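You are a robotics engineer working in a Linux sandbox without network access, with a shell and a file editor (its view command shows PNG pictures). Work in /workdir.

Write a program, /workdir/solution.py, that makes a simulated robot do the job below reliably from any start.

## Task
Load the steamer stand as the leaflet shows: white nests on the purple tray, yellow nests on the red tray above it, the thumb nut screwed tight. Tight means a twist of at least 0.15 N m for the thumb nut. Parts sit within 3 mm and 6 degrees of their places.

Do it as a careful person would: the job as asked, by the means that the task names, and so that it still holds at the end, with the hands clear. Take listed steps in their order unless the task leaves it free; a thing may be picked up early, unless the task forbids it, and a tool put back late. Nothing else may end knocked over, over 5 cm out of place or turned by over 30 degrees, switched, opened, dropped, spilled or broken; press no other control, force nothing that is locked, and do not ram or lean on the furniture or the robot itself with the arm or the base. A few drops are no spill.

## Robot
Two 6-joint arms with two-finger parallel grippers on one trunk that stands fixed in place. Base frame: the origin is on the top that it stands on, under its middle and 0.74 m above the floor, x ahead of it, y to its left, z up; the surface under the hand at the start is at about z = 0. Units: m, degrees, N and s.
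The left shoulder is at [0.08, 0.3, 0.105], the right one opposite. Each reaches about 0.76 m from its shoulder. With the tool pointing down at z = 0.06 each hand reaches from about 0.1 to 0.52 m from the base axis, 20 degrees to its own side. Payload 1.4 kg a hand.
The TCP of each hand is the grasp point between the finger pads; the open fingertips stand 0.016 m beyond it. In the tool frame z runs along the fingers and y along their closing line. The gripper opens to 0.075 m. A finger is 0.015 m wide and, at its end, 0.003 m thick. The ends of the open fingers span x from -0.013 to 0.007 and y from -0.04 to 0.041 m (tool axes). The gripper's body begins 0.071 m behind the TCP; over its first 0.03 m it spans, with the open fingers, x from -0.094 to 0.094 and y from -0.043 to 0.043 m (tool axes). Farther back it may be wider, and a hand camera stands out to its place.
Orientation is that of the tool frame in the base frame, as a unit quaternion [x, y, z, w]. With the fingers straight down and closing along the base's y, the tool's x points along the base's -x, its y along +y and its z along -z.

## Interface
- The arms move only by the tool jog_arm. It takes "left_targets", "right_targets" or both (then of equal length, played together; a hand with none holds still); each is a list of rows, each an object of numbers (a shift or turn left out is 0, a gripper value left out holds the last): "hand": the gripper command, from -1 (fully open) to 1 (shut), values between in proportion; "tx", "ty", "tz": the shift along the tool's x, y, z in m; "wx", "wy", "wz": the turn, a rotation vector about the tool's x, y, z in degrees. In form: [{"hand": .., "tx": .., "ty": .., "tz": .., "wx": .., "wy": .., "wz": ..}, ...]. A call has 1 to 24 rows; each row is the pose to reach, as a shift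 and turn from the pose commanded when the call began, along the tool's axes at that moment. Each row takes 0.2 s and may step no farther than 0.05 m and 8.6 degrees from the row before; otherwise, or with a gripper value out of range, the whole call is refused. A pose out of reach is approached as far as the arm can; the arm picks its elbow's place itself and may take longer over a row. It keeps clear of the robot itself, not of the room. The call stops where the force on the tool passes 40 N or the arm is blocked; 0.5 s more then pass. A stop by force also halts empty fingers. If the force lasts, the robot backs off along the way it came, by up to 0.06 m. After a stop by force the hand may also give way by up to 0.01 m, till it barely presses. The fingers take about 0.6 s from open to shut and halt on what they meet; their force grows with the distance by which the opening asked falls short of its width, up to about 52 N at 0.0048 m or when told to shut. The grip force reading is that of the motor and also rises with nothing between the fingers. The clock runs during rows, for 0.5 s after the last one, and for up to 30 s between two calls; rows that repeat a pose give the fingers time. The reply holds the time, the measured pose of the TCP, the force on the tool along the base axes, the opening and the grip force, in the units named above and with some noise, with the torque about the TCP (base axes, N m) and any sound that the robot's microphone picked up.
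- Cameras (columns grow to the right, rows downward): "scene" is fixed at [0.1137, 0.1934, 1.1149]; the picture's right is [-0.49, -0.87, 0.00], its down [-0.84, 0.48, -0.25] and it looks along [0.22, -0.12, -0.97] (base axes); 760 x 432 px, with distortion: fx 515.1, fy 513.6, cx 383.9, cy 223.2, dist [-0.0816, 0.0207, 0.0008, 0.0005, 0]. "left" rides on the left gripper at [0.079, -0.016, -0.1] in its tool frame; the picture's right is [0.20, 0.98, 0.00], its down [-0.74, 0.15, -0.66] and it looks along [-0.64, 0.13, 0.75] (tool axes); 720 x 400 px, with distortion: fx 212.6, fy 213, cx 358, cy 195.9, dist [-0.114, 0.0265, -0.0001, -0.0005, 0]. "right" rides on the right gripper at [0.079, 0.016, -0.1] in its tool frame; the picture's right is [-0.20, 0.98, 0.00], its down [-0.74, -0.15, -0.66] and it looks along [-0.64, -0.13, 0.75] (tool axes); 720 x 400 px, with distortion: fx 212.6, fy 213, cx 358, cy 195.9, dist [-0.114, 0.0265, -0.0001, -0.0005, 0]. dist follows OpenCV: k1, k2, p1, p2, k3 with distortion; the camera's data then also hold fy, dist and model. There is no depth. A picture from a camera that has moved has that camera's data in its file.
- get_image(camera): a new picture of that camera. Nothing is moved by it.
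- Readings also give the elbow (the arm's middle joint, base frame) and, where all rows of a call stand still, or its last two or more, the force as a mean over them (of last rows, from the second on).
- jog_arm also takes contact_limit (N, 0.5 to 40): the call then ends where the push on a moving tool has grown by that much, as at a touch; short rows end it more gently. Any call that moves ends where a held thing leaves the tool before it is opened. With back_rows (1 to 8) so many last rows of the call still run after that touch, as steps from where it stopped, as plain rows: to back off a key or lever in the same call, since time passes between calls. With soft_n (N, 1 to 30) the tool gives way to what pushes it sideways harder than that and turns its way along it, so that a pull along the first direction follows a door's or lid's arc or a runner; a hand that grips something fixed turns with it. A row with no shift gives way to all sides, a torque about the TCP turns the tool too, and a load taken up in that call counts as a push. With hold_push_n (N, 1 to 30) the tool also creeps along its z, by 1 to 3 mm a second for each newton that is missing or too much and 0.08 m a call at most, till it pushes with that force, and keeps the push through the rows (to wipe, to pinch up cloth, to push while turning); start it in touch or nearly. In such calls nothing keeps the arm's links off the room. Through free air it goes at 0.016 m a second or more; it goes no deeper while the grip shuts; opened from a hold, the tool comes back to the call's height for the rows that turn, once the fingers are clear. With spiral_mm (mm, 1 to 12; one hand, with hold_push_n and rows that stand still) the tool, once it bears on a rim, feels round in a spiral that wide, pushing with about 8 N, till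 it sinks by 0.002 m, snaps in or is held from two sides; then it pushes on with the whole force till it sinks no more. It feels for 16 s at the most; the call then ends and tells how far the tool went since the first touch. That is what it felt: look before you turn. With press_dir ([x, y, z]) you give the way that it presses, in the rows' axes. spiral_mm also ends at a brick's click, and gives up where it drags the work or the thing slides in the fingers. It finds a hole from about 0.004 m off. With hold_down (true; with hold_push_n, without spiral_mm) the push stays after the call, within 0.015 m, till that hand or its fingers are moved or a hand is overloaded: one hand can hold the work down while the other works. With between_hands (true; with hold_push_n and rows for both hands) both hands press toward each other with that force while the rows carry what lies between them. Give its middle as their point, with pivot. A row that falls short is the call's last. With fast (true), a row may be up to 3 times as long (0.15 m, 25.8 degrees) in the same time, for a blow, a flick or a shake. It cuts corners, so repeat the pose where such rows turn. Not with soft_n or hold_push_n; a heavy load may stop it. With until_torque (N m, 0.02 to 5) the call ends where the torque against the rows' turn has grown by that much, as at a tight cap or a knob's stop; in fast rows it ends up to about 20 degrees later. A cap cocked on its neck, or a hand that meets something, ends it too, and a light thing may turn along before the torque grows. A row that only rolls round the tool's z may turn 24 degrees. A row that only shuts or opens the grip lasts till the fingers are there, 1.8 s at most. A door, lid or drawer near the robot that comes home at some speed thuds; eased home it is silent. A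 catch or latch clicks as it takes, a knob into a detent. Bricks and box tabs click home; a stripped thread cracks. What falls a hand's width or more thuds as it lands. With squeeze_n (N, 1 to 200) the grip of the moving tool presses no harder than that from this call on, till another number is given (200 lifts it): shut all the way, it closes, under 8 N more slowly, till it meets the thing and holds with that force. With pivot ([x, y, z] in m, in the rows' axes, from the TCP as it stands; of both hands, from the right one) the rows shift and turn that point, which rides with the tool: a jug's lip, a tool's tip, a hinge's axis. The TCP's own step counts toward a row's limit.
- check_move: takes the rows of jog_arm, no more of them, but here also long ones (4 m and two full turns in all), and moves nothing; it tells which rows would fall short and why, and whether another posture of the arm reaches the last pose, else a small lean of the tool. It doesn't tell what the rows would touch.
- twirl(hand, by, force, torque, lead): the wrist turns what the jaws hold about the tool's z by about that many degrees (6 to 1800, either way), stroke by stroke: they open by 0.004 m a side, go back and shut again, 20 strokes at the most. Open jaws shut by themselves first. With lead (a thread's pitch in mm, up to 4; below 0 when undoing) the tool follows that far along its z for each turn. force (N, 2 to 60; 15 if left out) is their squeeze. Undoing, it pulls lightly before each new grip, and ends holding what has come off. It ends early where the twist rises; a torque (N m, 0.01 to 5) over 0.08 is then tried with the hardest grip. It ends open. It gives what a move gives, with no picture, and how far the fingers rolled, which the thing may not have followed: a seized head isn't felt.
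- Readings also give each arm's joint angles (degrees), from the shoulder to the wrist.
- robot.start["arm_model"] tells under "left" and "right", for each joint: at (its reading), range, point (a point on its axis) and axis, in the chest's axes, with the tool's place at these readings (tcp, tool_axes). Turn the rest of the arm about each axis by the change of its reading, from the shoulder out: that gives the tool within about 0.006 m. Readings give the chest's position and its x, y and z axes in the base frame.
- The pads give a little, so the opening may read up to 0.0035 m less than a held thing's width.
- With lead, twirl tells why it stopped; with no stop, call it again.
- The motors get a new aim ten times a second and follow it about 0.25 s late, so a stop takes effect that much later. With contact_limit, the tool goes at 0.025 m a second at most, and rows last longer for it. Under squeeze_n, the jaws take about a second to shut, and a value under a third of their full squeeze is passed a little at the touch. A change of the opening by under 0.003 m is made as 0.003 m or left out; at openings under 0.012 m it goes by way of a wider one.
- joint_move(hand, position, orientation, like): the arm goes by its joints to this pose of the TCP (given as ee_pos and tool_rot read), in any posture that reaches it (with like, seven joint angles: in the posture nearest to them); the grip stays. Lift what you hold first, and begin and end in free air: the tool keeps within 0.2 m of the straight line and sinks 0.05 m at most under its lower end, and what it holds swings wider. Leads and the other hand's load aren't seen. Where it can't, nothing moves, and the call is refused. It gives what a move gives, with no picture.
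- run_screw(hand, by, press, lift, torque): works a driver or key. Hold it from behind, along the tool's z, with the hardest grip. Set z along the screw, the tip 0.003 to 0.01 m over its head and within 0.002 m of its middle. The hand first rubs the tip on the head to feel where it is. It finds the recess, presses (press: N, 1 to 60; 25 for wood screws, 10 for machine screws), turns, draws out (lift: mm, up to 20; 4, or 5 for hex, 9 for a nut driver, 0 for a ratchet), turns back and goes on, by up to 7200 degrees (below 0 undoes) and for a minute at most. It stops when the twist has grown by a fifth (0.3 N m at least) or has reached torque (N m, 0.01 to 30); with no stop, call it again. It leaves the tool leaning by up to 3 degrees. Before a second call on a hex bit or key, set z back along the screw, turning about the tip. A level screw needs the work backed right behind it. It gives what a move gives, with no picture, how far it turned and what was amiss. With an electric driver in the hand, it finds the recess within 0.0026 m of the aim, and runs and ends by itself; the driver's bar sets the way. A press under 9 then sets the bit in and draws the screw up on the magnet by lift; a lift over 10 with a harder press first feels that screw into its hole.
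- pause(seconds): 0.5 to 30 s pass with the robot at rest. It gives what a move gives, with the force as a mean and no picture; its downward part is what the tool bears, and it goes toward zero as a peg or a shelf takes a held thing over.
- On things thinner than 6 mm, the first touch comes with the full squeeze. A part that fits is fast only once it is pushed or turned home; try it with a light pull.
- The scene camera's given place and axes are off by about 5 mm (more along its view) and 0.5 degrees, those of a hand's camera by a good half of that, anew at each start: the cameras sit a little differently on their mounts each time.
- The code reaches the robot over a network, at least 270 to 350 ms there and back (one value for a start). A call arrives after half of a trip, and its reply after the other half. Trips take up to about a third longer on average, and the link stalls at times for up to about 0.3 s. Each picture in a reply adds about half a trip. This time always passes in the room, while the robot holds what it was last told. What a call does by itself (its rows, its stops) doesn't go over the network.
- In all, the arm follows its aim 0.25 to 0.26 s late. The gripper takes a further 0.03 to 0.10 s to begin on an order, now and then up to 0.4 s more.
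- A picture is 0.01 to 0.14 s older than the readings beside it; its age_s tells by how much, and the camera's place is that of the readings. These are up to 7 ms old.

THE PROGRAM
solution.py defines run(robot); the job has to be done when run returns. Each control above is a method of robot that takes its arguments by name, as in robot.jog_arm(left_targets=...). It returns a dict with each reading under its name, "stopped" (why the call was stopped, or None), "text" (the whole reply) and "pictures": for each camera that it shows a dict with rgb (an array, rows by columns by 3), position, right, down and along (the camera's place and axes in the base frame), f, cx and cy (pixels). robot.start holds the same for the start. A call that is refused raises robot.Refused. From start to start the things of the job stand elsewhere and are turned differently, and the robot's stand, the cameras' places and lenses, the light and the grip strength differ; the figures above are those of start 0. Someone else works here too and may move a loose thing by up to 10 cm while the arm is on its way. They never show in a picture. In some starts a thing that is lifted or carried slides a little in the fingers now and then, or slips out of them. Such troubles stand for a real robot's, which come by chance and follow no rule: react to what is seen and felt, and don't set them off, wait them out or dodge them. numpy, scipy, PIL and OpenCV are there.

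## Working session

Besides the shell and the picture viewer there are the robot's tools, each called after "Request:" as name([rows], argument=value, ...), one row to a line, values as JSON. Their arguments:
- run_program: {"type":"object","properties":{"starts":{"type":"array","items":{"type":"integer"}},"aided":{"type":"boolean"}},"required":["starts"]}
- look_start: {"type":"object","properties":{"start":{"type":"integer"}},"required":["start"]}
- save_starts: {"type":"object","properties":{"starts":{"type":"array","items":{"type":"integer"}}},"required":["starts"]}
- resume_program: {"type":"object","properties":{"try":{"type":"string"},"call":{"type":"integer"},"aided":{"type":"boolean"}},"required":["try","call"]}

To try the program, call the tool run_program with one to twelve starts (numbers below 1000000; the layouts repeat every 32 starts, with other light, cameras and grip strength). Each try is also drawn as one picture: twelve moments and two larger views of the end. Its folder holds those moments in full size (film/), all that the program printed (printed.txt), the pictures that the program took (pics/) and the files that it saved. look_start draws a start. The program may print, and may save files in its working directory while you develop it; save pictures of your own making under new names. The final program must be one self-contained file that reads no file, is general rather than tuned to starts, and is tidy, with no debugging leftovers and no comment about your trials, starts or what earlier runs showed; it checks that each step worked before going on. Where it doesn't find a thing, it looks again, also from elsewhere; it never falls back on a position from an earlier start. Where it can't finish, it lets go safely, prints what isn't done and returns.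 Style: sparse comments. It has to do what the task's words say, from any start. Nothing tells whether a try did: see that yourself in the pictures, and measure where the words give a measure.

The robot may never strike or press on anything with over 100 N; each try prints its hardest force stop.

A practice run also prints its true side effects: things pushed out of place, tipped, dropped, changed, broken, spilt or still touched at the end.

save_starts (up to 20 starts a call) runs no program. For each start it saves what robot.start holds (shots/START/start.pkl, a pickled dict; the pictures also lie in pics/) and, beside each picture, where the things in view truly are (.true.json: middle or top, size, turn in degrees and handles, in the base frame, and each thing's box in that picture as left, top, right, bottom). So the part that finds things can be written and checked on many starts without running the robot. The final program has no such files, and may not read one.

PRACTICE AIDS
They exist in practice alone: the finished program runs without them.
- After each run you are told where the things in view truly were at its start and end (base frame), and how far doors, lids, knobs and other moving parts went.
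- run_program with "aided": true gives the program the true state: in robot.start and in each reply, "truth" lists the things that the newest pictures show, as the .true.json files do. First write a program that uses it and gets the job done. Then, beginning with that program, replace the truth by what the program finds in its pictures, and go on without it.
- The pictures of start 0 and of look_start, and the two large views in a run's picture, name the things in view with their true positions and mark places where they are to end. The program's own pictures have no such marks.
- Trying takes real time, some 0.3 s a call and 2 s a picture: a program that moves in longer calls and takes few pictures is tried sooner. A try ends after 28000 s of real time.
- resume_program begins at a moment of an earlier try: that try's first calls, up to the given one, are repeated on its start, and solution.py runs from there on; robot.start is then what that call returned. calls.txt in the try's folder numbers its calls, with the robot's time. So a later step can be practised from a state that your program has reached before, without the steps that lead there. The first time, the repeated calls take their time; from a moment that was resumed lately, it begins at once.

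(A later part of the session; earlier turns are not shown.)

```bash
cd /workdir && cat src/c_see.py src/d_map.py
```

```text
# ---------------------------------------------------------------- pictures

WOOD = np.array([150., 128., 95.])


def camera_pose(picture):
    return from_axes(picture['position'], [picture['right'], picture['down'], picture['along']])


def sample(image, pixels, how=cv2.INTER_LINEAR):
    flat = pixels.reshape(len(pixels), -1, 2).astype(np.float32)
    values = cv2.remap(image, flat[..., 0], flat[..., 1], how, borderMode=cv2.BORDER_REPLICATE)
    return values.reshape(pixels.shape[:-1] + image.shape[2:])


def blur(image, sigma):
    return cv2.GaussianBlur(image, (0, 0), sigma)


def wall(eye, middle, radius, low, high, outward, count, foot=None):
    """Where a round wall is seen to meet what lies outside (1) or inside (-1) it.

    Gives points, their tangents and the way toward that side.
    """
    out = polar(np.arange(count) * 2 * np.pi / count)
    top = middle + radius * out + high * UP
    bottom = middle + (foot or radius) * out + low * UP
    seen = ((eye - top) * out).sum(1) * outward > -((foot or radius) - radius) * (eye - top)[:, 2] / (high - low)
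    return np.where(seen[:, None], bottom, top), np.cross(UP, out), out * outward


def hidden(points, eye, cylinders):
    """Which points lie behind any of the upright cylinders (x, y, radius, bottom, top)."""
    if not len(cylinders):
        return np.zeros(len(points), bool)
    x, y, radius, bottom, top = np.asarray(cylinders, float).T[..., None]
    ray = eye - points
    ends = np.sort([(level - points[:, 2]) / (ray[:, 2] + 1e-9) for level in (bottom, top)], 0).clip(0, 1)
    offset = vec(x, y) - points[:, :2]
    along = np.clip((offset * ray[:, :2]).sum(-1) / (norm(ray[:, :2]) ** 2 + 1e-12), *ends)
    return ((norm(offset - along[..., None] * ray[:, :2]) < radius) & (ends[1] > ends[0])).any(0)


def pockets(tray):
    return apply(tray, POCKET_AT * polar(np.arange(4) * np.pi / 2))


def tray_edges(eye):
    rings = [wall(eye, middle, radius, FLOOR_Z, RING_Z, side, 40)
             for middle in pockets(np.eye(4)) for radius, side in ((RING_IN, -1), (RING_OUT, 1))]
    points, along, out = (np.vstack(part) for part in zip(*rings))
    level_with_rim = points + (eye - points) * ((RIM_Z - points[:, 2]) / (eye[2] - points[:, 2] + 1e-9))[:, None]
    seen = norm(level_with_rim[:, :2]) < FLOOR_R
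    return points[seen], along[seen], out[seen]


def outline(radius, low, high, foot=None):
    def edges(eye):
        points, along, out = wall(eye, 0, radius, low, high, 1, 90, foot)
        return points, along, -out
    return edges


EDGES = {'purple': tray_edges, 'red': tray_edges, 'stand': outline(.0797, DISC_Z - .001, DISC_Z),
         'white': outline(NEST_R, 0, NEST_H, .0272), 'yellow': outline(NEST_R, 0, NEST_H, .0272),
         'nut': outline(.0168, .007, .0228)}


# A colour mix in which each kind is brighter than its surround, and how far inside (px) its edge then shows.
MIXES = {'purple': ((1, -1, 0), 0), 'red': ((1, -1, 0), 0), 'stand': ((-1, 0, 1.5), .15),
         'white': ((-1, .3, 1.1), 0), 'yellow': ((0, 1, -1.4), .6), 'nut': ((-1, 0, 0), .4)}


def likeness(rgb, kind):
    """For each pixel, from 0 to 1, how much its colour is that of this kind of part."""
    red, green, blue = np.moveaxis(rgb, -1, 0)

    def over(value, level, soft):
        return np.clip((value - level) / soft + .5, 0, 1)

    if kind in ('purple', 'red'):
        purple = over(blue - green, .3 * (red - green), 4)
        return over(red, 1.6 * green + 8, 8) * over(blue, green - 8, 4) * (purple if kind == 'purple' else 1 - purple)
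    if kind == 'yellow':
        return over(green, 1.9 * blue + 8, 15) * over(green, .5 * red, 10)
    plain = over(green, .76 * red, 8) * over(1.12 * red + 4, green, 6)
    grey = over(blue / (red + 2), .74, .08) * plain
    if kind == 'nut':
        return np.maximum(grey * over(170, red, 50), plain * over(62, red, 20))
    return grey * over(red, 85 if kind == 'white' else 50, 30)


class Fit:
    """A part's pose in a camera's frame, with the equations (lhs @ twist = rhs) that its edges give."""

    def __init__(self, pose, lhs, rhs, found, sought):
        self.pose, self.lhs, self.rhs, self.found, self.sought = pose, lhs, rhs, found, sought

    def good(self, share=.5, least=25):
        return self.found >= max(least, share * self.sought)


class View:
    """A picture, with the best present guess at its camera's pose."""

    def __init__(self, name, picture, q, pose):
        self.name, self.q, self.pose = name, q, pose
        self.rgb = picture['rgb'].astype(np.float32)
        self.focal = np.array([picture['f'], picture.get('fy', picture['f'])])
        self.middle = np.array([picture['cx'], picture['cy']])
        self.bend = np.array(picture.get('dist', np.zeros(5)), float)
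        self.size = np.array(self.rgb.shape[1::-1])
        self.clear = np.ones(self.rgb.shape[:2], np.uint8)

    def project(self, points):
        """Pixels of points given in the camera's frame."""
        flat = points[..., :2] / np.maximum(points[..., 2:], 1e-3)
        x, y = flat[..., 0], flat[..., 1]
        rr = np.minimum(x * x + y * y, 1.6 * norm(self.size / 2 / self.focal) ** 2)
        k1, k2, p1, p2, k3 = self.bend
        skew = vec(2 * p1 * x * y + p2 * (rr + 2 * x * x), p1 * (rr + 2 * y * y) + 2 * p2 * x * y).clip(-.05, .05)
        return ((flat * (1 + rr * (k1 + rr * (k2 + rr * k3)))[..., None] + skew) * self.focal + self.middle).clip(-9999, 9999)

    def pixels(self, points):
        return self.project((points - self.pose[:3, 3]) @ self.pose[:3, :3])

    def shows(self, pixels, border=2):
        inside = ((pixels > border) & (pixels < self.size - 1 - border)).all(-1)
        column, row = np.moveaxis(np.clip(np.round(pixels), 0, self.size - 1).astype(int), -1, 0)
        return inside & (self.clear[row, column] > 0)

    def cover(self, centres, radii):
        """Mark the part of the picture that these spheres take up."""
        local = apply(inverse(self.pose), centres)
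        for point, radius in zip(local, radii):
            if point[2] > radius + .01:
                across = unit(np.cross(point, [1., 0, 0]))
                round_it = polar(np.arange(12) * np.pi / 6)[:, :2] @ np.array([across, np.cross(unit(point), across)])
                cv2.fillConvexPoly(self.clear, self.project(point + radius * round_it).round().astype(np.int32), 0)

    def plan(self, x, y, z):
        """The picture laid on the level plane at z (rows along x), and where it is valid."""
        pixels = self.pixels(vec(x[:, None], y, z))
        return sample(self.rgb, pixels), self.shows(pixels)

    def wood_gains(self):
        rgb, valid = self.plan(np.arange(.1, .55, .005), np.arange(-.55, .55, .005), 0)
        return WOOD / np.median(rgb[valid], 0)

    def edge_shifts(self, image, pixels, tangent, normal, span):
        """How far along each normal the image rises most steeply, and how steeply."""
        offsets = np.arange(-span - 2, span + 2.01, .25)
        strip = pixels[:, None, None] + offsets[:, None, None] * normal[:, None, None]
        profile = sample(image, strip + np.array([-.8, 0, .8])[:, None] * tangent[:, None, None], cv2.INTER_CUBIC)
        slope = np.gradient(cv2.GaussianBlur(profile.mean(-1), (13, 1), 2.2), .25, axis=1)
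        peak = 8 + (slope * np.exp(-.25 * (offsets / span) ** 2))[:, 8:-8].argmax(1)
        height = slope[np.arange(len(peak)), peak]
        weight = (slope - .6 * height[:, None]).clip(0) * (np.abs(offsets - offsets[peak, None]) < 2)
        return weight @ offsets / (weight.sum(1) + 1e-9), height

    def fit(self, kind, guess, spread, spans, covers=()):
        """Move a part's outline from `guess` onto its edges in the picture."""
        mix, inset = MIXES[kind]
        image = self.rgb @ np.array(mix, np.float32)
        prior = np.r_[spread, .25] ** -2.
        first = pose = inverse(self.pose) @ guess
        for span in spans:
            points, along, inward = EDGES[kind](inverse(pose)[:3, 3])
            if len(points) < 9:
                return Fit(first, None, None, 0, 0)
            pixels = self.project(apply(pose, points))
            tangent = unit(self.project(apply(pose, points + 1e-4 * along)) - pixels)
            normal = tangent[:, ::-1] * [1, -1]
            normal *= np.sign(((self.project(apply(pose, points + 1e-4 * inward)) - pixels) * normal).sum(1))[:, None]
            sought = self.shows(pixels + 2 * normal) & self.shows(pixels - 2 * normal)
            sought &= ~hidden(apply(self.pose @ pose, points), self.pose[:3, 3], covers)
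            shift, height = self.edge_shifts(image, pixels + inset * normal, tangent, normal, span)
            use = sought & (height > 2) & (np.abs(shift) < span)
            moved = self.project(apply(pose @ motion(1e-5 * np.eye(6)[:, :3], 1e-5 * np.eye(6)[:, 3:]), points))
            J, shift = np.c_[((moved - pixels) * normal).sum(-1).T / 1e-5, np.ones(len(points))][use], shift[use]
            pull, step = np.r_[twist(inverse(pose) @ first), 0] * prior, np.zeros(7)
            for softness in np.array([2, 1, .5, .3, .3]) * span:
                trust = (1 + ((shift - J @ step) / softness) ** 2) ** -2. / .45 ** 2
                lhs, rhs = J.T * trust @ J, J.T * trust @ shift
                step = np.linalg.solve(lhs + np.diag(prior), rhs + pull)
            pose = pose @ motion(step[:3], step[3:6])
        blend = lhs[:6, 6] / (lhs[6, 6] + prior[6])
        lhs, rhs = lhs[:6, :6] - np.outer(blend, lhs[6, :6]), rhs[:6] - blend * rhs[6]
        return Fit(pose, lhs, rhs - lhs @ step[:6], int((np.abs(shift - J @ step) < .7).sum()), int(sought.sum()))


def disc(radius, step, hole=-1.):
    reach = np.arange(-int(radius / step) - 1, int(radius / step) + 2) * step
    distance = np.hypot(reach[:, None], reach)
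    return (np.clip((radius - distance) / step + .5, 0, 1) * np.clip((distance - hole) / step + .5, 0, 1)).astype(np.float32)


def mean_under(kernel, image, valid):
    """Mean of the valid pixels under the kernel, and the share of them that is valid."""
    valid = valid.astype(np.float32)
    share = cv2.filter2D(valid, -1, kernel / kernel.sum(), borderType=cv2.BORDER_CONSTANT)
    total = cv2.filter2D(image.astype(np.float32) * valid, -1, kernel / kernel.sum(), borderType=cv2.BORDER_CONSTANT)
    return total / np.maximum(share, 1e-3), share


FACES = {'purple': (FLOOR_R, .007), 'red': (FLOOR_R, .007), 'stand': (DISC_R, DISC_Z),
         'white': (NEST_R, .012), 'yellow': (NEST_R, .012), 'nut': (NUT_R, .017)}


def spot(view, kind, near, reach, z=0.):
    """Scores and rough poses of what looks like this kind of part within `reach` of a place."""
    radius, height = FACES[kind]
    step = .002 if reach < .3 or radius < .05 else .004
    x, y = np.array(near)[:2, None] + np.arange(-reach - radius - .03, reach + radius + .03, step)
    rgb, valid = view.plan(x, y, z + height)
    like = likeness(rgb, kind)
    inside, share = mean_under(disc(radius - .002, step), like, valid)
    gap = .004 + .008 * norm((view.pose[:2, 3] - near[:2])) / view.pose[2, 3]
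    other = np.maximum(like, likeness(rgb, 'white')) if kind in ('yellow', 'nut') else like
    outside, seen = mean_under(disc(radius + gap + .012, step, radius + gap), other, valid)
    score = (inside - outside) * np.sqrt(np.minimum(share, 2 * seen).clip(0)) * (share > .35)
    score[np.hypot(x[:, None] - near[0], y - near[1]) > reach] = 0
    found = []
    while len(found) < 12 and score.max() > .2:
        i, j = np.unravel_index(score.argmax(), score.shape)
        found.append((float(score[i, j]), upright([x[i], y[j], z])))
        score[np.hypot(x[:, None] - x[i], y - y[j]) < 1.7 * radius] = 0
    if found and kind in ('purple', 'red'):
        dx, dy, yaw = grid(np.arange(-.016, .017, .002), np.arange(-.016, .017, .002), np.arange(0, 90, 3) * DEG)
        poses = upright(found[0][1][:3, 3] + vec(dx, dy, 0), yaw)
        rings = (pockets(np.eye(4))[:, None] + .0314 * polar(np.arange(16) * np.pi / 8)).reshape(-1, 3)
        pale = rgb[..., 1] / (rgb[..., 0] + 10)
        ridge = (blur(pale, .002 / step) - blur(pale, .007 / step)) * valid
        cells = (apply(poses, rings)[..., 1::-1] - [y[0], x[0]]) / step
        return [(found[0][0], poses[sample(ridge, cells).mean(1).argmax()])]
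    return found


POST_YAWS = np.arange(90) * DEG


def post_votes(view, place):
    """How well the edges of the stand's square post fit each of POST_YAWS."""
    toward = (view.pose[:3, 3] - place) * [1, 1, 0]
    across = np.cross(UP, unit(toward))
    offsets = np.arange(-.014, .0141, .0001)
    pixels = view.pixels(place + np.arange(DISC_Z + .008, POST_Z - .002, .001)[:, None, None] * UP + offsets[:, None] * across)
    rows = view.shows(pixels).all(1)
    if rows.sum() < 30:
        return 0 * POST_YAWS
    strip = cv2.GaussianBlur(sample(np.log(view.rgb + 10), pixels[rows], cv2.INTER_CUBIC), (0, 0), 2, sigmaY=1.5)
    slope = np.gradient(strip, axis=1)
    edge = np.sqrt(norm(slope) + 2 * np.abs(slope[..., 0] - slope[..., 2])).mean(0)
    edge -= blur(edge[None], 15)[0]
    corners = POST_HALF * 2 ** .5 * polar(POST_YAWS[:, None] + (np.arange(4) + .5) * np.pi / 2)
    nearness = corners @ unit(toward)
    sideways = corners @ across / (1 - nearness / norm(toward))
    in_sight = nearness > nearness.min(1, keepdims=True)
    slips = np.arange(-.0025, .0026, .0001)[:, None, None]
    votes = (np.interp(sideways + slips, offsets, edge) * in_sight).sum(-1) - 2 * (slips[..., 0] / .01) ** 2 * edge.std()
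    return votes.max(0) / edge.std()


# ---------------------------------------------------------------- calibration

class Mark:
    """A part during one spell in which it does not move."""

    def __init__(self, pose, height):
        self.pose = self.first = upright(np.r_[pose[:2, 3], height], yaw_of(pose))
        self.sightings = 0


class Survey:
    """Least squares over the errors of both arms and the scene camera and the poses of all marks."""

    MARK_SPREAD = np.array([.05, .05, .0003, .1 * DEG, .1 * DEG, .5])

    def __init__(self, arms, scene):
        self.arms, self.scene, self.scene_errors = arms, scene, np.zeros(6)
        size = len(ARM_SPREAD)
        self.slots = {'left': slice(0, size), 'right': slice(size, 2 * size), 'scene': slice(2 * size, 2 * size + 6)}
        self.spread = np.r_[ARM_SPREAD, ARM_SPREAD, SCENE_SPREAD]
        self.known, self.hints = np.diag(self.spread ** -2.), np.zeros(len(self.spread))
        self.covariance = self.given_marks = np.diag(self.spread ** 2)
        self.marks, self.sightings = [], []

    def errors(self, name):
        return self.scene_errors if name == 'scene' else self.arms[name].errors

    def eye(self, name, q, errors=None):
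        errors = self.errors(name) if errors is None else errors
        if name == 'scene':
            return self.scene @ motion(errors[..., :3], errors[..., 3:])
        return self.arms[name].eye(q, errors)

    def sensitivity(self, name, q, pose):
        """A world pose in the camera's frame, and how that changes with the camera's errors."""
        errors = self.errors(name)
        varied = errors + 1e-5 * np.eye(len(errors) + 1, len(errors), -1)
        seen = inverse(self.eye(name, q[..., None, :], varied)) @ pose[..., None, :, :]
        return seen[..., 0, :, :], np.swapaxes(twist(inverse(seen[..., :1, :, :]) @ seen[..., 1:, :, :]), -1, -2) / 1e-5

    def doubt(self, name, q, pose):
        """Spread of the pose in which the camera will see a thing that stands at `pose`."""
        J = self.sensitivity(name, q, pose)[1]
        return np.sqrt((J @ self.covariance[self.slots[name], self.slots[name]] * J).sum(-1))

    def novelty(self, name, q, pose):
        """How much a sighting from each of these postures would tell that is not yet known."""
        J = self.sensitivity(name, q, pose)[1] / np.repeat([.0005, .15 * DEG], 3)[:, None]
        slot = self.slots[name]
        return np.linalg.slogdet(np.eye(6) + J @ self.given_marks[slot, slot] @ np.swapaxes(J, -1, -2))[1]

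    def add(self, view, mark, fit, deep=.0003):
        """Take in a measurement; `deep` is how far it may be biased along the line of sight."""
        sight = unit(inverse(fit.pose)[:3, 3])
        noise = np.diag(np.r_[[.0002 ** 2] * 3, [(.08 * DEG) ** 2] * 3])
        noise[:3, :3] += deep ** 2 * np.outer(sight, sight)
        keep = np.linalg.inv(np.eye(6) + fit.lhs @ noise)
        self.sightings.append((view.name, view.q, mark, fit.pose, keep @ fit.lhs, keep @ fit.rhs))
        mark.sightings += 1
        if mark not in self.marks:
            self.marks.append(mark)
        self.solve()
        view.pose = self.eye(view.name, view.q)

    def solve(self):
        count = len(self.spread)
        for turn in range(4):
            errors = np.concatenate([self.errors(name) for name in self.slots])
            lhs = np.zeros((count + 6 * len(self.marks),) * 2)
            lhs[:count, :count] = self.known
            lhs[count:, count:] = np.diag(np.tile(self.MARK_SPREAD ** -2., len(self.marks)))
            pulls = [twist(inverse(mark.pose) @ mark.first) * self.MARK_SPREAD ** -2. for mark in self.marks]
            rhs = np.concatenate([self.hints - self.known @ errors] + pulls)
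            for name, slot in self.slots.items():
                mine = [s for s in self.sightings if s[0] == name]
                if not mine:
                    continue
                seen, slopes = self.sensitivity(name, np.array([s[1] for s in mine]), np.array([s[2].pose for s in mine]))
                for sighting, pose, slope in zip(mine, seen, slopes):
                    _, _, mark, measured, weight, pull = sighting
                    miss = twist(inverse(measured) @ pose)
                    fresh = turn < 2 and sighting is self.sightings[-1]
                    trust = 1 if fresh else 1 / (1 + max(0, miss @ weight @ miss - 2 * miss @ pull) / 25)
                    columns = np.r_[slot, count + 6 * self.marks.index(mark) + np.arange(6)]
                    J = np.c_[slope, np.eye(6)]
                    lhs[np.ix_(columns, columns)] += trust * J.T @ weight @ J
                    rhs[columns] += trust * J.T @ (pull - weight @ miss)
            step = np.linalg.solve(lhs, rhs)
            for name, slot in self.slots.items():
                self.errors(name)[:] += step[slot]
            for mark, change in zip(self.marks, step[count:].reshape(-1, 6)):
                mark.pose = mark.pose @ motion(change[:3], change[3:])
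        self.covariance = np.linalg.inv(lhs)[:count, :count]
        self.given_marks = np.linalg.inv(lhs[:count, :count])
```

```bash
cd /workdir && cat src/e_room.py src/f_eyes.py
```

```text
# ---------------------------------------------------------------- clearance and routes

RADII = {'purple': TRAY_R, 'red': TRAY_R, 'stand': DISC_R, 'white': NEST_R, 'yellow': NEST_R, 'nut': NUT_R}
SHAPES = {'stand': [(DISC_R, DISC_Z), (.0085, .128), (STUD_R, STUD_Z)], 'nut': [(NUT_R, NUT_H)],
          **dict.fromkeys(('purple', 'red'), [(TRAY_R, RIM_Z), (HUB_R, TRAY_H)]),
          **dict.fromkeys(('white', 'yellow'), [(NEST_R, NEST_H)])}
MAP_X, MAP_Y, MAP_STEP = np.arange(-.2, .95, .005), np.arange(-1, 1, .005), .005


class Part:
    def __init__(self, kind, pose):
        self.kind, self.pose, self.mark = kind, pose, None
        self.radius, self.is_tray = RADII[kind], kind in ('purple', 'red')
        self.seat, self.held, self.square = None, None, 0.

    @property
    def place(self):
        return self.pose[:3, 3]

    def cylinders(self):
        x, y, z = self.place
        return [(x, y, radius, z, z + height) for radius, height in SHAPES[self.kind]]

    def spheres(self, held):
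        """Spheres round the part when it has the pose `held` in the tool frame."""
        r = .007 if self.is_tray else .009
        count = int(self.radius * 500) + 4
        centres = (self.radius - r) * polar(np.arange(count) * 2 * np.pi / count) + r * UP
        if self.is_tray:
            centres = np.vstack([centres, centres[::3] * [.55, .55, 1]])
        return np.c_[apply(held, centres), np.full(len(centres), r)]


def gap_to(centres, radii, cylinder):
    x, y, radius, bottom, top = cylinder
    side = np.hypot(centres[..., 0] - x, centres[..., 1] - y) - radius
    over = np.maximum(centres[..., 2] - top, bottom - centres[..., 2])
    return np.hypot(side.clip(0), over.clip(0)) + np.maximum(side, over).clip(None, 0) - radii


def signed_distance(mask):
    inside, outside = (cv2.distanceTransform(m.astype(np.uint8), cv2.DIST_L2, 3).clip(0, 200) for m in (mask, ~mask))
    return (outside - inside) * MAP_STEP


def looked_up(field, points):
    rows = np.clip((points[..., 0] - MAP_X[0]) / MAP_STEP + .5, 0, len(MAP_X) - 1).astype(int)
    columns = np.clip((points[..., 1] - MAP_Y[0]) / MAP_STEP + .5, 0, len(MAP_Y) - 1).astype(int)
    return field[rows, columns]


def opened(mask, size):
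    return cv2.morphologyEx(mask.astype(np.uint8), cv2.MORPH_OPEN, np.ones((size, size), np.uint8)) > 0


def front_edge(points, yaws):
    """The longest edge that a patch turns to the origin: pose of its middle, and half its length."""
    corners = cv2.convexHull(points[:, :2].astype(np.float32))[:, 0]
    rim = np.vstack([np.linspace(a, b, 2 + int(norm(a - b) / .002)) for a, b in zip(corners, np.roll(corners, 1, 0))])
    depths = rim @ polar(yaws)[:, :2].T
    yaw = yaws[((depths < depths.min(0) + .006).sum(0) * depths.min(0)).argmax()]
    depth, along = rim @ polar(yaw)[:2], rim @ polar(yaw + np.pi / 2)[:2]
    along = along[depth < depth.min() + .025]
    return upright(np.zeros(3), yaw) @ motion([depth.min(), (along.min() + along.max()) / 2, 0]), np.ptp(along) / 2


class Room:
    """What the arms must keep clear of."""

    def __init__(self, arms):
        self.arms, self.parts = arms, []
        self.clutter, self.leaflets = np.ones((len(MAP_X), len(MAP_Y)), np.float32), []

    def chart(self, view):
        """Note what is neither table nor part: standing leaflets, and clutter of unknown height."""
        rgb, valid = view.plan(MAP_X, MAP_Y, 0)
        red, green, blue = np.moveaxis(blur(rgb, .8) + 2, -1, 0)
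        cells = vec(MAP_X[:, None], MAP_Y, 0)
        valid &= ~hidden(cells.reshape(-1, 3), view.pose[:3, 3], [
            (x, y, radius + .02, 0, top) for part in self.parts for x, y, radius, _, top in part.cylinders()]
        ).reshape(valid.shape)
        odd = (np.abs(green / red - .85) > .1) | (np.abs(blue / red - .6) > .14) | (red < 50) | (red > 225)
        self.clutter = signed_distance(opened(odd & valid, 3))
        paper = opened(valid & (blue > .74 * red) & (blue > 135) & (cells[..., 0] > .33), 3)
        count, labels = cv2.connectedComponents(cv2.morphologyEx(paper.astype(np.uint8), cv2.MORPH_CLOSE, np.ones((3, 3))))
        sheets = [cells[labels == i] for i in range(1, count) if (labels == i).sum() * MAP_STEP ** 2 > .008]
        middle = np.mean([part.place for part in self.parts], 0) * [.7, 1, 0]
        self.leaflets, yaws = [], np.arange(-60, 60, .5) * DEG
        for sheet in sorted(sheets, key=lambda sheet: norm(sheet - middle).min()):
            pose, half = front_edge(sheet - middle, yaws)
            self.leaflets.append((motion(middle) @ pose, half))
            yaws = yaw_of(self.leaflets[0][0]) + np.arange(-8, 8, .5) * DEG

    def obstacles(self, arm, without=(), alone=False):
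        """Cylinders round everything, less the flat bodies of `without`, and the other arm if `alone`."""
        other = self.arms['left' if arm.name == 'right' else 'right']
        found = [c for part in self.parts if part is not arm.load for c in part.cylinders()[part in without:]]
        found += [(0, 0, .05, 0, 2), (*other.base[:2], .06, 0, .16)]
        if alone:
            return found
        centres, radii = other.spheres(other.q)
        big = radii > .02
        found += [(x, y, r + .015, z - r - .015, z + r + .015) for (x, y, z), r in zip(centres[big], radii[big])]
        x, y, z = other.tool()[:3, 3]
        return found + [(x, y, .07, z - .04, z + .08)]

    def leaflet_gap(self, points):
        gap = np.ones(points.shape[:-1])
        for pose, half in self.leaflets:
            depth, along, height = np.moveaxis(apply(inverse(pose), points), -1, 0)
            outside = vec(.33 * height - .94 * depth, np.abs(along) - half, height - .27)
            gap = np.minimum(gap, norm(outside.clip(0)) + outside.max(-1).clip(None, 0))
        return gap

    def clearance(self, arm, q, width=None, load=None, without=(), table=0., alone=False):
        """Least gap (m) at each posture; the gap to the table counts as wider by `table`."""
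        centres, radii = arm.spheres(q, width, load)
        height = centres[..., 2]
        gap = (height - radii + table).min(-1)
        low, high = centres.min(-2) - .1, centres.max(-2) + .1
        for cylinder in self.obstacles(arm, without, alone):
            x, y, radius, bottom, top = cylinder
            near = (low < [x + radius, y + radius, top]).all(-1) & (high > [x - radius, y - radius, bottom]).all(-1)
            if near.any():
                gap[near] = np.minimum(gap[near], gap_to(centres[near], radii, cylinder).min(-1))
        hand, reach = centres[..., :-15, :], radii[:-15]
        gap = np.minimum(gap, gap_to(hand, reach, (*arm.base[:2], .058, 0, .15)).min(-1))
        upper = norm(hand[..., ::3, None, :] - centres[..., None, -7:, :]) - reach[::3, None] - .042
        camera = norm(centres[..., len(hand_spheres(0, 1)) - 1, None, :] - centres[..., -14:, :]) - .065
        gap = np.minimum(gap, np.minimum(upper.min((-1, -2)), camera.min(-1)))
        gap = np.minimum(gap, (self.leaflet_gap(centres) - radii).min(-1))
        beside = looked_up(self.clutter, centres)
        return np.minimum(gap, (np.maximum(beside, height - .11) - radii).min(-1).clip(.009))

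    def route(self, arm, goal, width):
        """Closely spaced joint values from the arm's posture to `goal`, and the clearance along them."""
        part = arm.load
        load = None if part is None else part.spheres(part.held)
        ends = np.array([arm.q, goal])
        nodes = np.vstack([ends, self.waypoints(arm, ends)])

        def judge(Q):
            gap = self.clearance(arm, Q, width, load, table=-.02 if part is None else 0)
            T = arm.tool(Q)
            strain = 1 + ((.035 - gap).clip(0) / .009) ** 2
            if part is not None:
                strain += (lean_of(T @ part.held) / (8 * DEG)) ** 2 + 8 * T[:, 2, 3]
            return gap, strain

        gaps, strains = judge(nodes)
        least = min(.006, gaps[:2].min() - .002)
        keep = (gaps > max(least, .008)) | (np.arange(len(nodes)) < 2)
        nodes, strains = nodes[keep], strains[keep]
        span = (np.abs(nodes[:, None] - nodes) * [.4, .4, .3, .25, .2, .1]).max(-1)
        costs = span * np.minimum(strains[:, None], strains) + .03
        legs = {}
        for _ in range(250):
            stops = cheapest(costs)
            fresh = [leg for leg in zip(stops, stops[1:]) if leg not in legs]
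            if not fresh:
                break
            for a, b in fresh:
                Q = np.linspace(nodes[a], nodes[b], 3 + int(span[a, b] / .006))
                gap, strain = judge(Q)
                legs[a, b], legs[b, a] = (Q, gap), (Q[::-1], gap[::-1])
                costs[a, b] = costs[b, a] = span[a, b] * strain.mean() + .03 if gap.min() > least else np.inf
        else:
            stops = cheapest(np.where([[(a, b) in legs for b in range(len(nodes))] for a in range(len(nodes))], costs, np.inf))
        if not stops:
            raise Trouble(f'no clear way for the {arm.name} arm')
        path, gap = (np.concatenate([legs[leg][i][:-1] for leg in zip(stops, stops[1:])]) for i in (0, 1))
        gap[np.cumsum([0] + [len(legs[leg][1]) - 1 for leg in zip(stops, stops[1:-1])])] *= .4
        return np.vstack([path, goal]), np.r_[gap, 0]

    def waypoints(self, arm, ends):
        """Postures above, behind and between the two ends of a route."""
        T = arm.tool(ends)
        headings = heading_of(T)
        tilts = np.arctan2((T[:, :3, 2] * polar(headings)).sum(1), -T[:, 2, 2])
        out = T[:, :3, 3] * [1, 1, 0] - arm.base
        bearings = bearing_of(out)
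        rolls = wrap(headings - bearings)
        end, lift, back, more = grid([0, 1], [.03, .07, .13], [0, .07], [0, 15 * DEG])
        above = tool_pose(T[end, :3, 3] + lift[:, None] * UP - back[:, None] * unit(out[end]), headings[end], tilts[end] + more)
        share, reach, height, aside = np.random.default_rng(0).uniform([-.2, .16, .07, -.25], [1.2, .5, .27, .25], (150, 4)).T
        bearing, part = np.interp(share, [0, 1], bearings) + aside, share.clip(0, 1)
        tilt = np.interp(part, [0, 1], tilts)
        tilt = np.maximum(tilt, (height - .15) * 3 + (reach - .3).clip(0) * 1.8) if arm.load is None or not arm.load.is_tray else tilt
        between = tool_pose(arm.base + reach[:, None] * polar(bearing) + height[:, None] * UP,
                            bearing + np.interp(part, [0, 1], rolls) * (np.arange(150) % 3 > 0), tilt)
        q, reached = arm.solve(np.vstack([above, between]))
        return q[reached][:90]


def cheapest(costs):
    """The cheapest chain of nodes from the first to the second, or an empty list."""
    total, before = costs[0].copy(), np.zeros(len(costs), int)
    total[0] = 0
    for _ in range(5):
        through = total[:, None] + costs
        better = through.min(0) < total
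        before, total = np.where(better, through.argmin(0), before), np.minimum(through.min(0), total)
    stops = [1] if np.isfinite(total[1]) else []
    while stops and stops[0] != 0:
        stops.insert(0, int(before[stops[0]]))
    return stops


# ---------------------------------------------------------------- finding things

WANTED = {'stand': 1, 'purple': 1, 'red': 1, 'white': 4, 'yellow': 4, 'nut': 1}
TABLE_MIDDLE = np.array([.3, 0, 0])


class Cell:
    """The robot with what it knows of the table: looking, measuring and getting about."""

    def __init__(self, robot):
        self.robot = robot
        self.arms = {name: Arm(robot, name) for name in ('left', 'right')}
        self.survey = Survey(self.arms, camera_pose(robot.start['pictures']['scene']))
        self.room = Room(self.arms)
        self.parts, self.stack, self.span = self.room.parts, [], [-.3, .3]
        self.gains, self.false_alarms, self.dice = {}, [], np.random.default_rng(0)

    def all_of(self, kind):
        return [part for part in self.parts if part.kind == kind]

    def loose(self, kind):
        return [part for part in self.all_of(kind) if part.seat is None]

    def top(self):
        """The uppermost tray on the stand, or the bare stand."""
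        return (self.all_of('stand') + [part for part in self.stack if part.is_tray])[-1]

    def update(self):
        """Let all parts follow the survey, the stack that they lie on, or the hand that holds them."""
        for part in self.parts:
            if part.mark is not None:
                part.pose = part.mark.pose
        for tray in reversed([part for part in self.stack if part.is_tray]):
            tray.seat.base.pose = tray.pose @ inverse(tray.seat.offset)
        for part in self.stack:
            part.pose = part.seat.pose
        for arm in self.arms.values():
            if arm.load is not None:
                arm.load.held = arm.lens() @ arm.hold
                arm.load.pose = arm.tool() @ arm.load.held

    def other(self, arm):
        return self.arms['left' if arm.name == 'right' else 'right']

    def look(self, name):
        picture = self.robot.get_image(camera=name)['pictures'][name]
        q = np.zeros(6)
        if name != 'scene':
            arm = self.arms[name]
            q = arm.q = arm.solve(camera_pose(picture) @ inverse(arm.mount), arm.q, False, -DEG)[0]
        view = View(name, picture, q, self.survey.eye(name, q))
        self.update()
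        for arm in self.arms.values():
            centres, radii = arm.spheres(arm.q)
            view.cover(centres, radii + (.001 if arm.name == name else .012))
            view.cover(arm.base + vec(0, np.linspace(-.08, .08, 5), 0), [.05] * 5)
        if name not in self.gains:
            self.gains[name] = view.wood_gains().astype(np.float32)
        view.rgb *= self.gains[name]
        return view

    def covers(self, part):
        """Cylinders that may hide the edges of this part."""
        found = [(x, y, radius + .001, bottom, top + .001) for other in self.parts if other is not part
                 for x, y, radius, bottom, top in other.cylinders() if top > part.place[2] + FLOOR_Z + .003]
        if part.is_tray or part.kind == 'stand':
            x, y, radius, bottom, top = part.cylinders()[1]
            found.append((x, y, radius + .002, bottom, top))
        return found

    def match(self, view, part, guess, spans):
        """A good fit of the part's outline, starting from `guess`, or None."""
        doubt = self.survey.doubt(view.name, view.q, guess)
        spread = np.r_[.015, .015, 2 * doubt[2] + .001, 2 * doubt[3:5] + .5 * DEG, .1 if part.is_tray else .001]
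        before, part.pose = part.pose, guess
        fit = view.fit(part.kind, guess, spread, spans, self.covers(part))
        part.pose = before
        miss = twist(inverse(guess) @ view.pose @ fit.pose)
        sound = fit.good(.55, 35 if part.is_tray else 28)
        note('match', view.name, part.kind, fit.found, fit.sought, miss[:3] * 1000, miss[3:] / DEG, sound)  #D
        return fit if sound and (np.abs(miss) < 3 * spread).all() else None

    def measure(self, view, part, reach=.14):
        """Find the part in the view, near where it was. Gives how far off it was, or None."""
        level = part.seat.height if part.seat else 0.
        fit = self.match(view, part, part.pose, (4, 3, 2, 2)) if part.seat or part.mark else None
        if fit is None:
            rivals = [other.place for other in self.all_of(part.kind) if other is not part and other.held is None]
            guesses = [pose for score, pose in spot(view, part.kind, part.place, reach, level) if score > .3
                       and all(norm(pose[:3, 3] - rival) > part.radius for rival in rivals)]
            for guess in sorted(guesses, key=lambda pose: norm(pose[:3, 3] - part.place))[:3]:
                turn = wrap(yaw_of(guess) - yaw_of(part.pose), np.pi / 2) if part.is_tray else 0
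                guess = upright(guess[:3, 3], yaw_of(part.pose) + turn)
                fit = self.match(view, part, guess, (3, 2, 2) if view.name == 'scene' else (7, 5, 3, 2, 2))
                if fit:
                    break
        if fit is None:
            return None
        seen = view.pose @ fit.pose
        off = norm((seen - part.pose)[:2, 3])
        slack = .003 + 4 * self.survey.doubt(view.name, view.q, seen)[2]
        if part.mark is None or norm((seen - part.mark.pose)[:2, 3]) > slack:
            part.mark = Mark(seen, level)
        self.survey.add(view, part.mark, fit, .01 if view.name == 'scene' else .0003)
        self.update()
        note('measured', view.name, part.kind, 'off %.1f' % (off * 1000), 'sightings', part.mark.sightings, against_truth(self, part))  #D
        return off

    def scan(self, view):
        """Add the likeliest finds in this view for the parts that are still missing."""
        for kind, count in WANTED.items():
            if len(self.all_of(kind)) == count:
                continue
            for score, pose in spot(view, kind, TABLE_MIDDLE, .75):
                place, part = pose[:3, 3], Part(kind, pose)
                reach = min(norm(place - arm.base) for arm in self.arms.values())
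                taken = any(norm((place - other.place)[:2]) < other.radius + part.radius - .012 for other in self.parts)
                doubted = any(kind == k and norm(place - p) < .03 for k, p in self.false_alarms)
                enough = score > {'stand': .6, 'purple': .25, 'red': .25}.get(kind, .45)
                if (enough and .09 < reach < .7 and place[0] > .03 and not taken and not doubted
                        and len(self.all_of(kind)) < count):
                    self.parts.append(part)
                    self.span = [min(self.span[0], place[1] - part.radius), max(self.span[1], place[1] + part.radius)]
                    note('found', view.name, kind, '%.2f' % score, against_truth(self, part))  #D

    def travel(self, arm, goal, width=None, short=0.):
        """Go to a posture by a clear way, or stop `short` of it."""
        if arm.adrift:
            arm.find_aim()
        if norm(goal - arm.q) > .5 * DEG:
            self.update()
            path, gap = self.room.route(arm, goal, arm.width if width is None else max(width, arm.width))
            note('travel', arm.name, len(path), 'gap %.1f' % (gap[1:-1].min() * 1000))  #D
            places = arm.read_pose(path)[:, :3, 3]
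            count = np.flatnonzero(np.r_[True, norm(places - places[-1]) >= short])[-1]
            if count > 2:
                arm.follow(path[:count], np.clip(.02 + 5 * gap[:count], .04, .19), width)

    def parking(self, arm, bearing=95):
        bearing *= arm.side * DEG
        return arm.solve(tool_pose(arm.base + .24 * polar(bearing) + .27 * UP, bearing, 35 * DEG))[0]

    def park(self, arm):
        self.travel(arm, self.parking(arm), WIDE_OPEN)

    def rise(self):
        """Take both hands straight up from where they start, and out of the scene camera's way."""
        for arm in self.arms.values():
            arm.find_aim()
            place = arm.tool()[:3, 3]
            out = unit(place * [1, 1, 0] - arm.base)
            arm.glide(tool_pose(place * [1, 1, 0] + .02 * out + .25 * UP, bearing_of(out), 28 * DEG), .12, WIDE_OPEN)
            arm.follow(np.linspace(arm.q, self.parking(arm), 60), .22)

    def viewpoints(self, arm, target, near=.17, far=.27, count=400):
        """Clear postures from which the hand camera has the target in free sight."""
        bearing = bearing_of(target - arm.base)
        turn, tilt, roll, down, aside, distance = self.dice.uniform(
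            [-1, -.1, -.6, .15, -.3, near], [1, .8, .6, .5, .3, far], (count, 6)).T
        T = tool_pose(np.zeros(3), bearing + turn, tilt) @ upright(np.zeros(3), roll)
        sight = apply(arm.mount, unit(vec(aside, -down - .15, 1)) * distance[:, None])
        T[:, :3, 3] = target - (T[:, :3, :3] @ sight[..., None])[..., 0]
        q, reached = arm.solve(T, margin=6 * DEG)
        q = q[reached & (T[:, 2, 3] > .09)]
        if not len(q):
            return q
        q = q[self.room.clearance(arm, q, WIDE_OPEN) > .03]
        blockers = [c for c in self.room.obstacles(arm) if norm(target[:2] - c[:2]) > .01]
        return q[[not hidden(target[None] + .01 * UP, eye, blockers)[0] for eye in arm.eye(q)[:, :3, 3]]] if len(q) else q

    def calibrate(self, arm):
        """Look at the trays from the postures about which least is known."""
        trays, done = self.all_of('purple') + self.all_of('red'), 0
        for _ in range(12):
            best = None
            for tray in trays:
                q = self.viewpoints(arm, tray.place)
                if len(q):
                    doubt = self.survey.novelty(arm.name, q, tray.pose) / (1 + .4 * np.abs(q - arm.q).max(1))
                    if best is None or doubt.max() > best[0]:
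                        best = doubt.max(), q[doubt.argmax()]
            if best is None:
                break
            self.travel(arm, best[1], WIDE_OPEN)
            arm.rest()
            view = self.look(arm.name)
            seen = [self.measure(view, tray) for tray in trays if self.in_sight(view, tray, .36)]
            done += any(off is not None for off in seen)
            if done == 6:
                return
        raise Trouble(f'the {arm.name} camera did not see the trays')

    def in_sight(self, view, part, within):
        return norm(part.place - view.pose[:3, 3]) < within and view.shows(view.pixels(part.place), 40)
```

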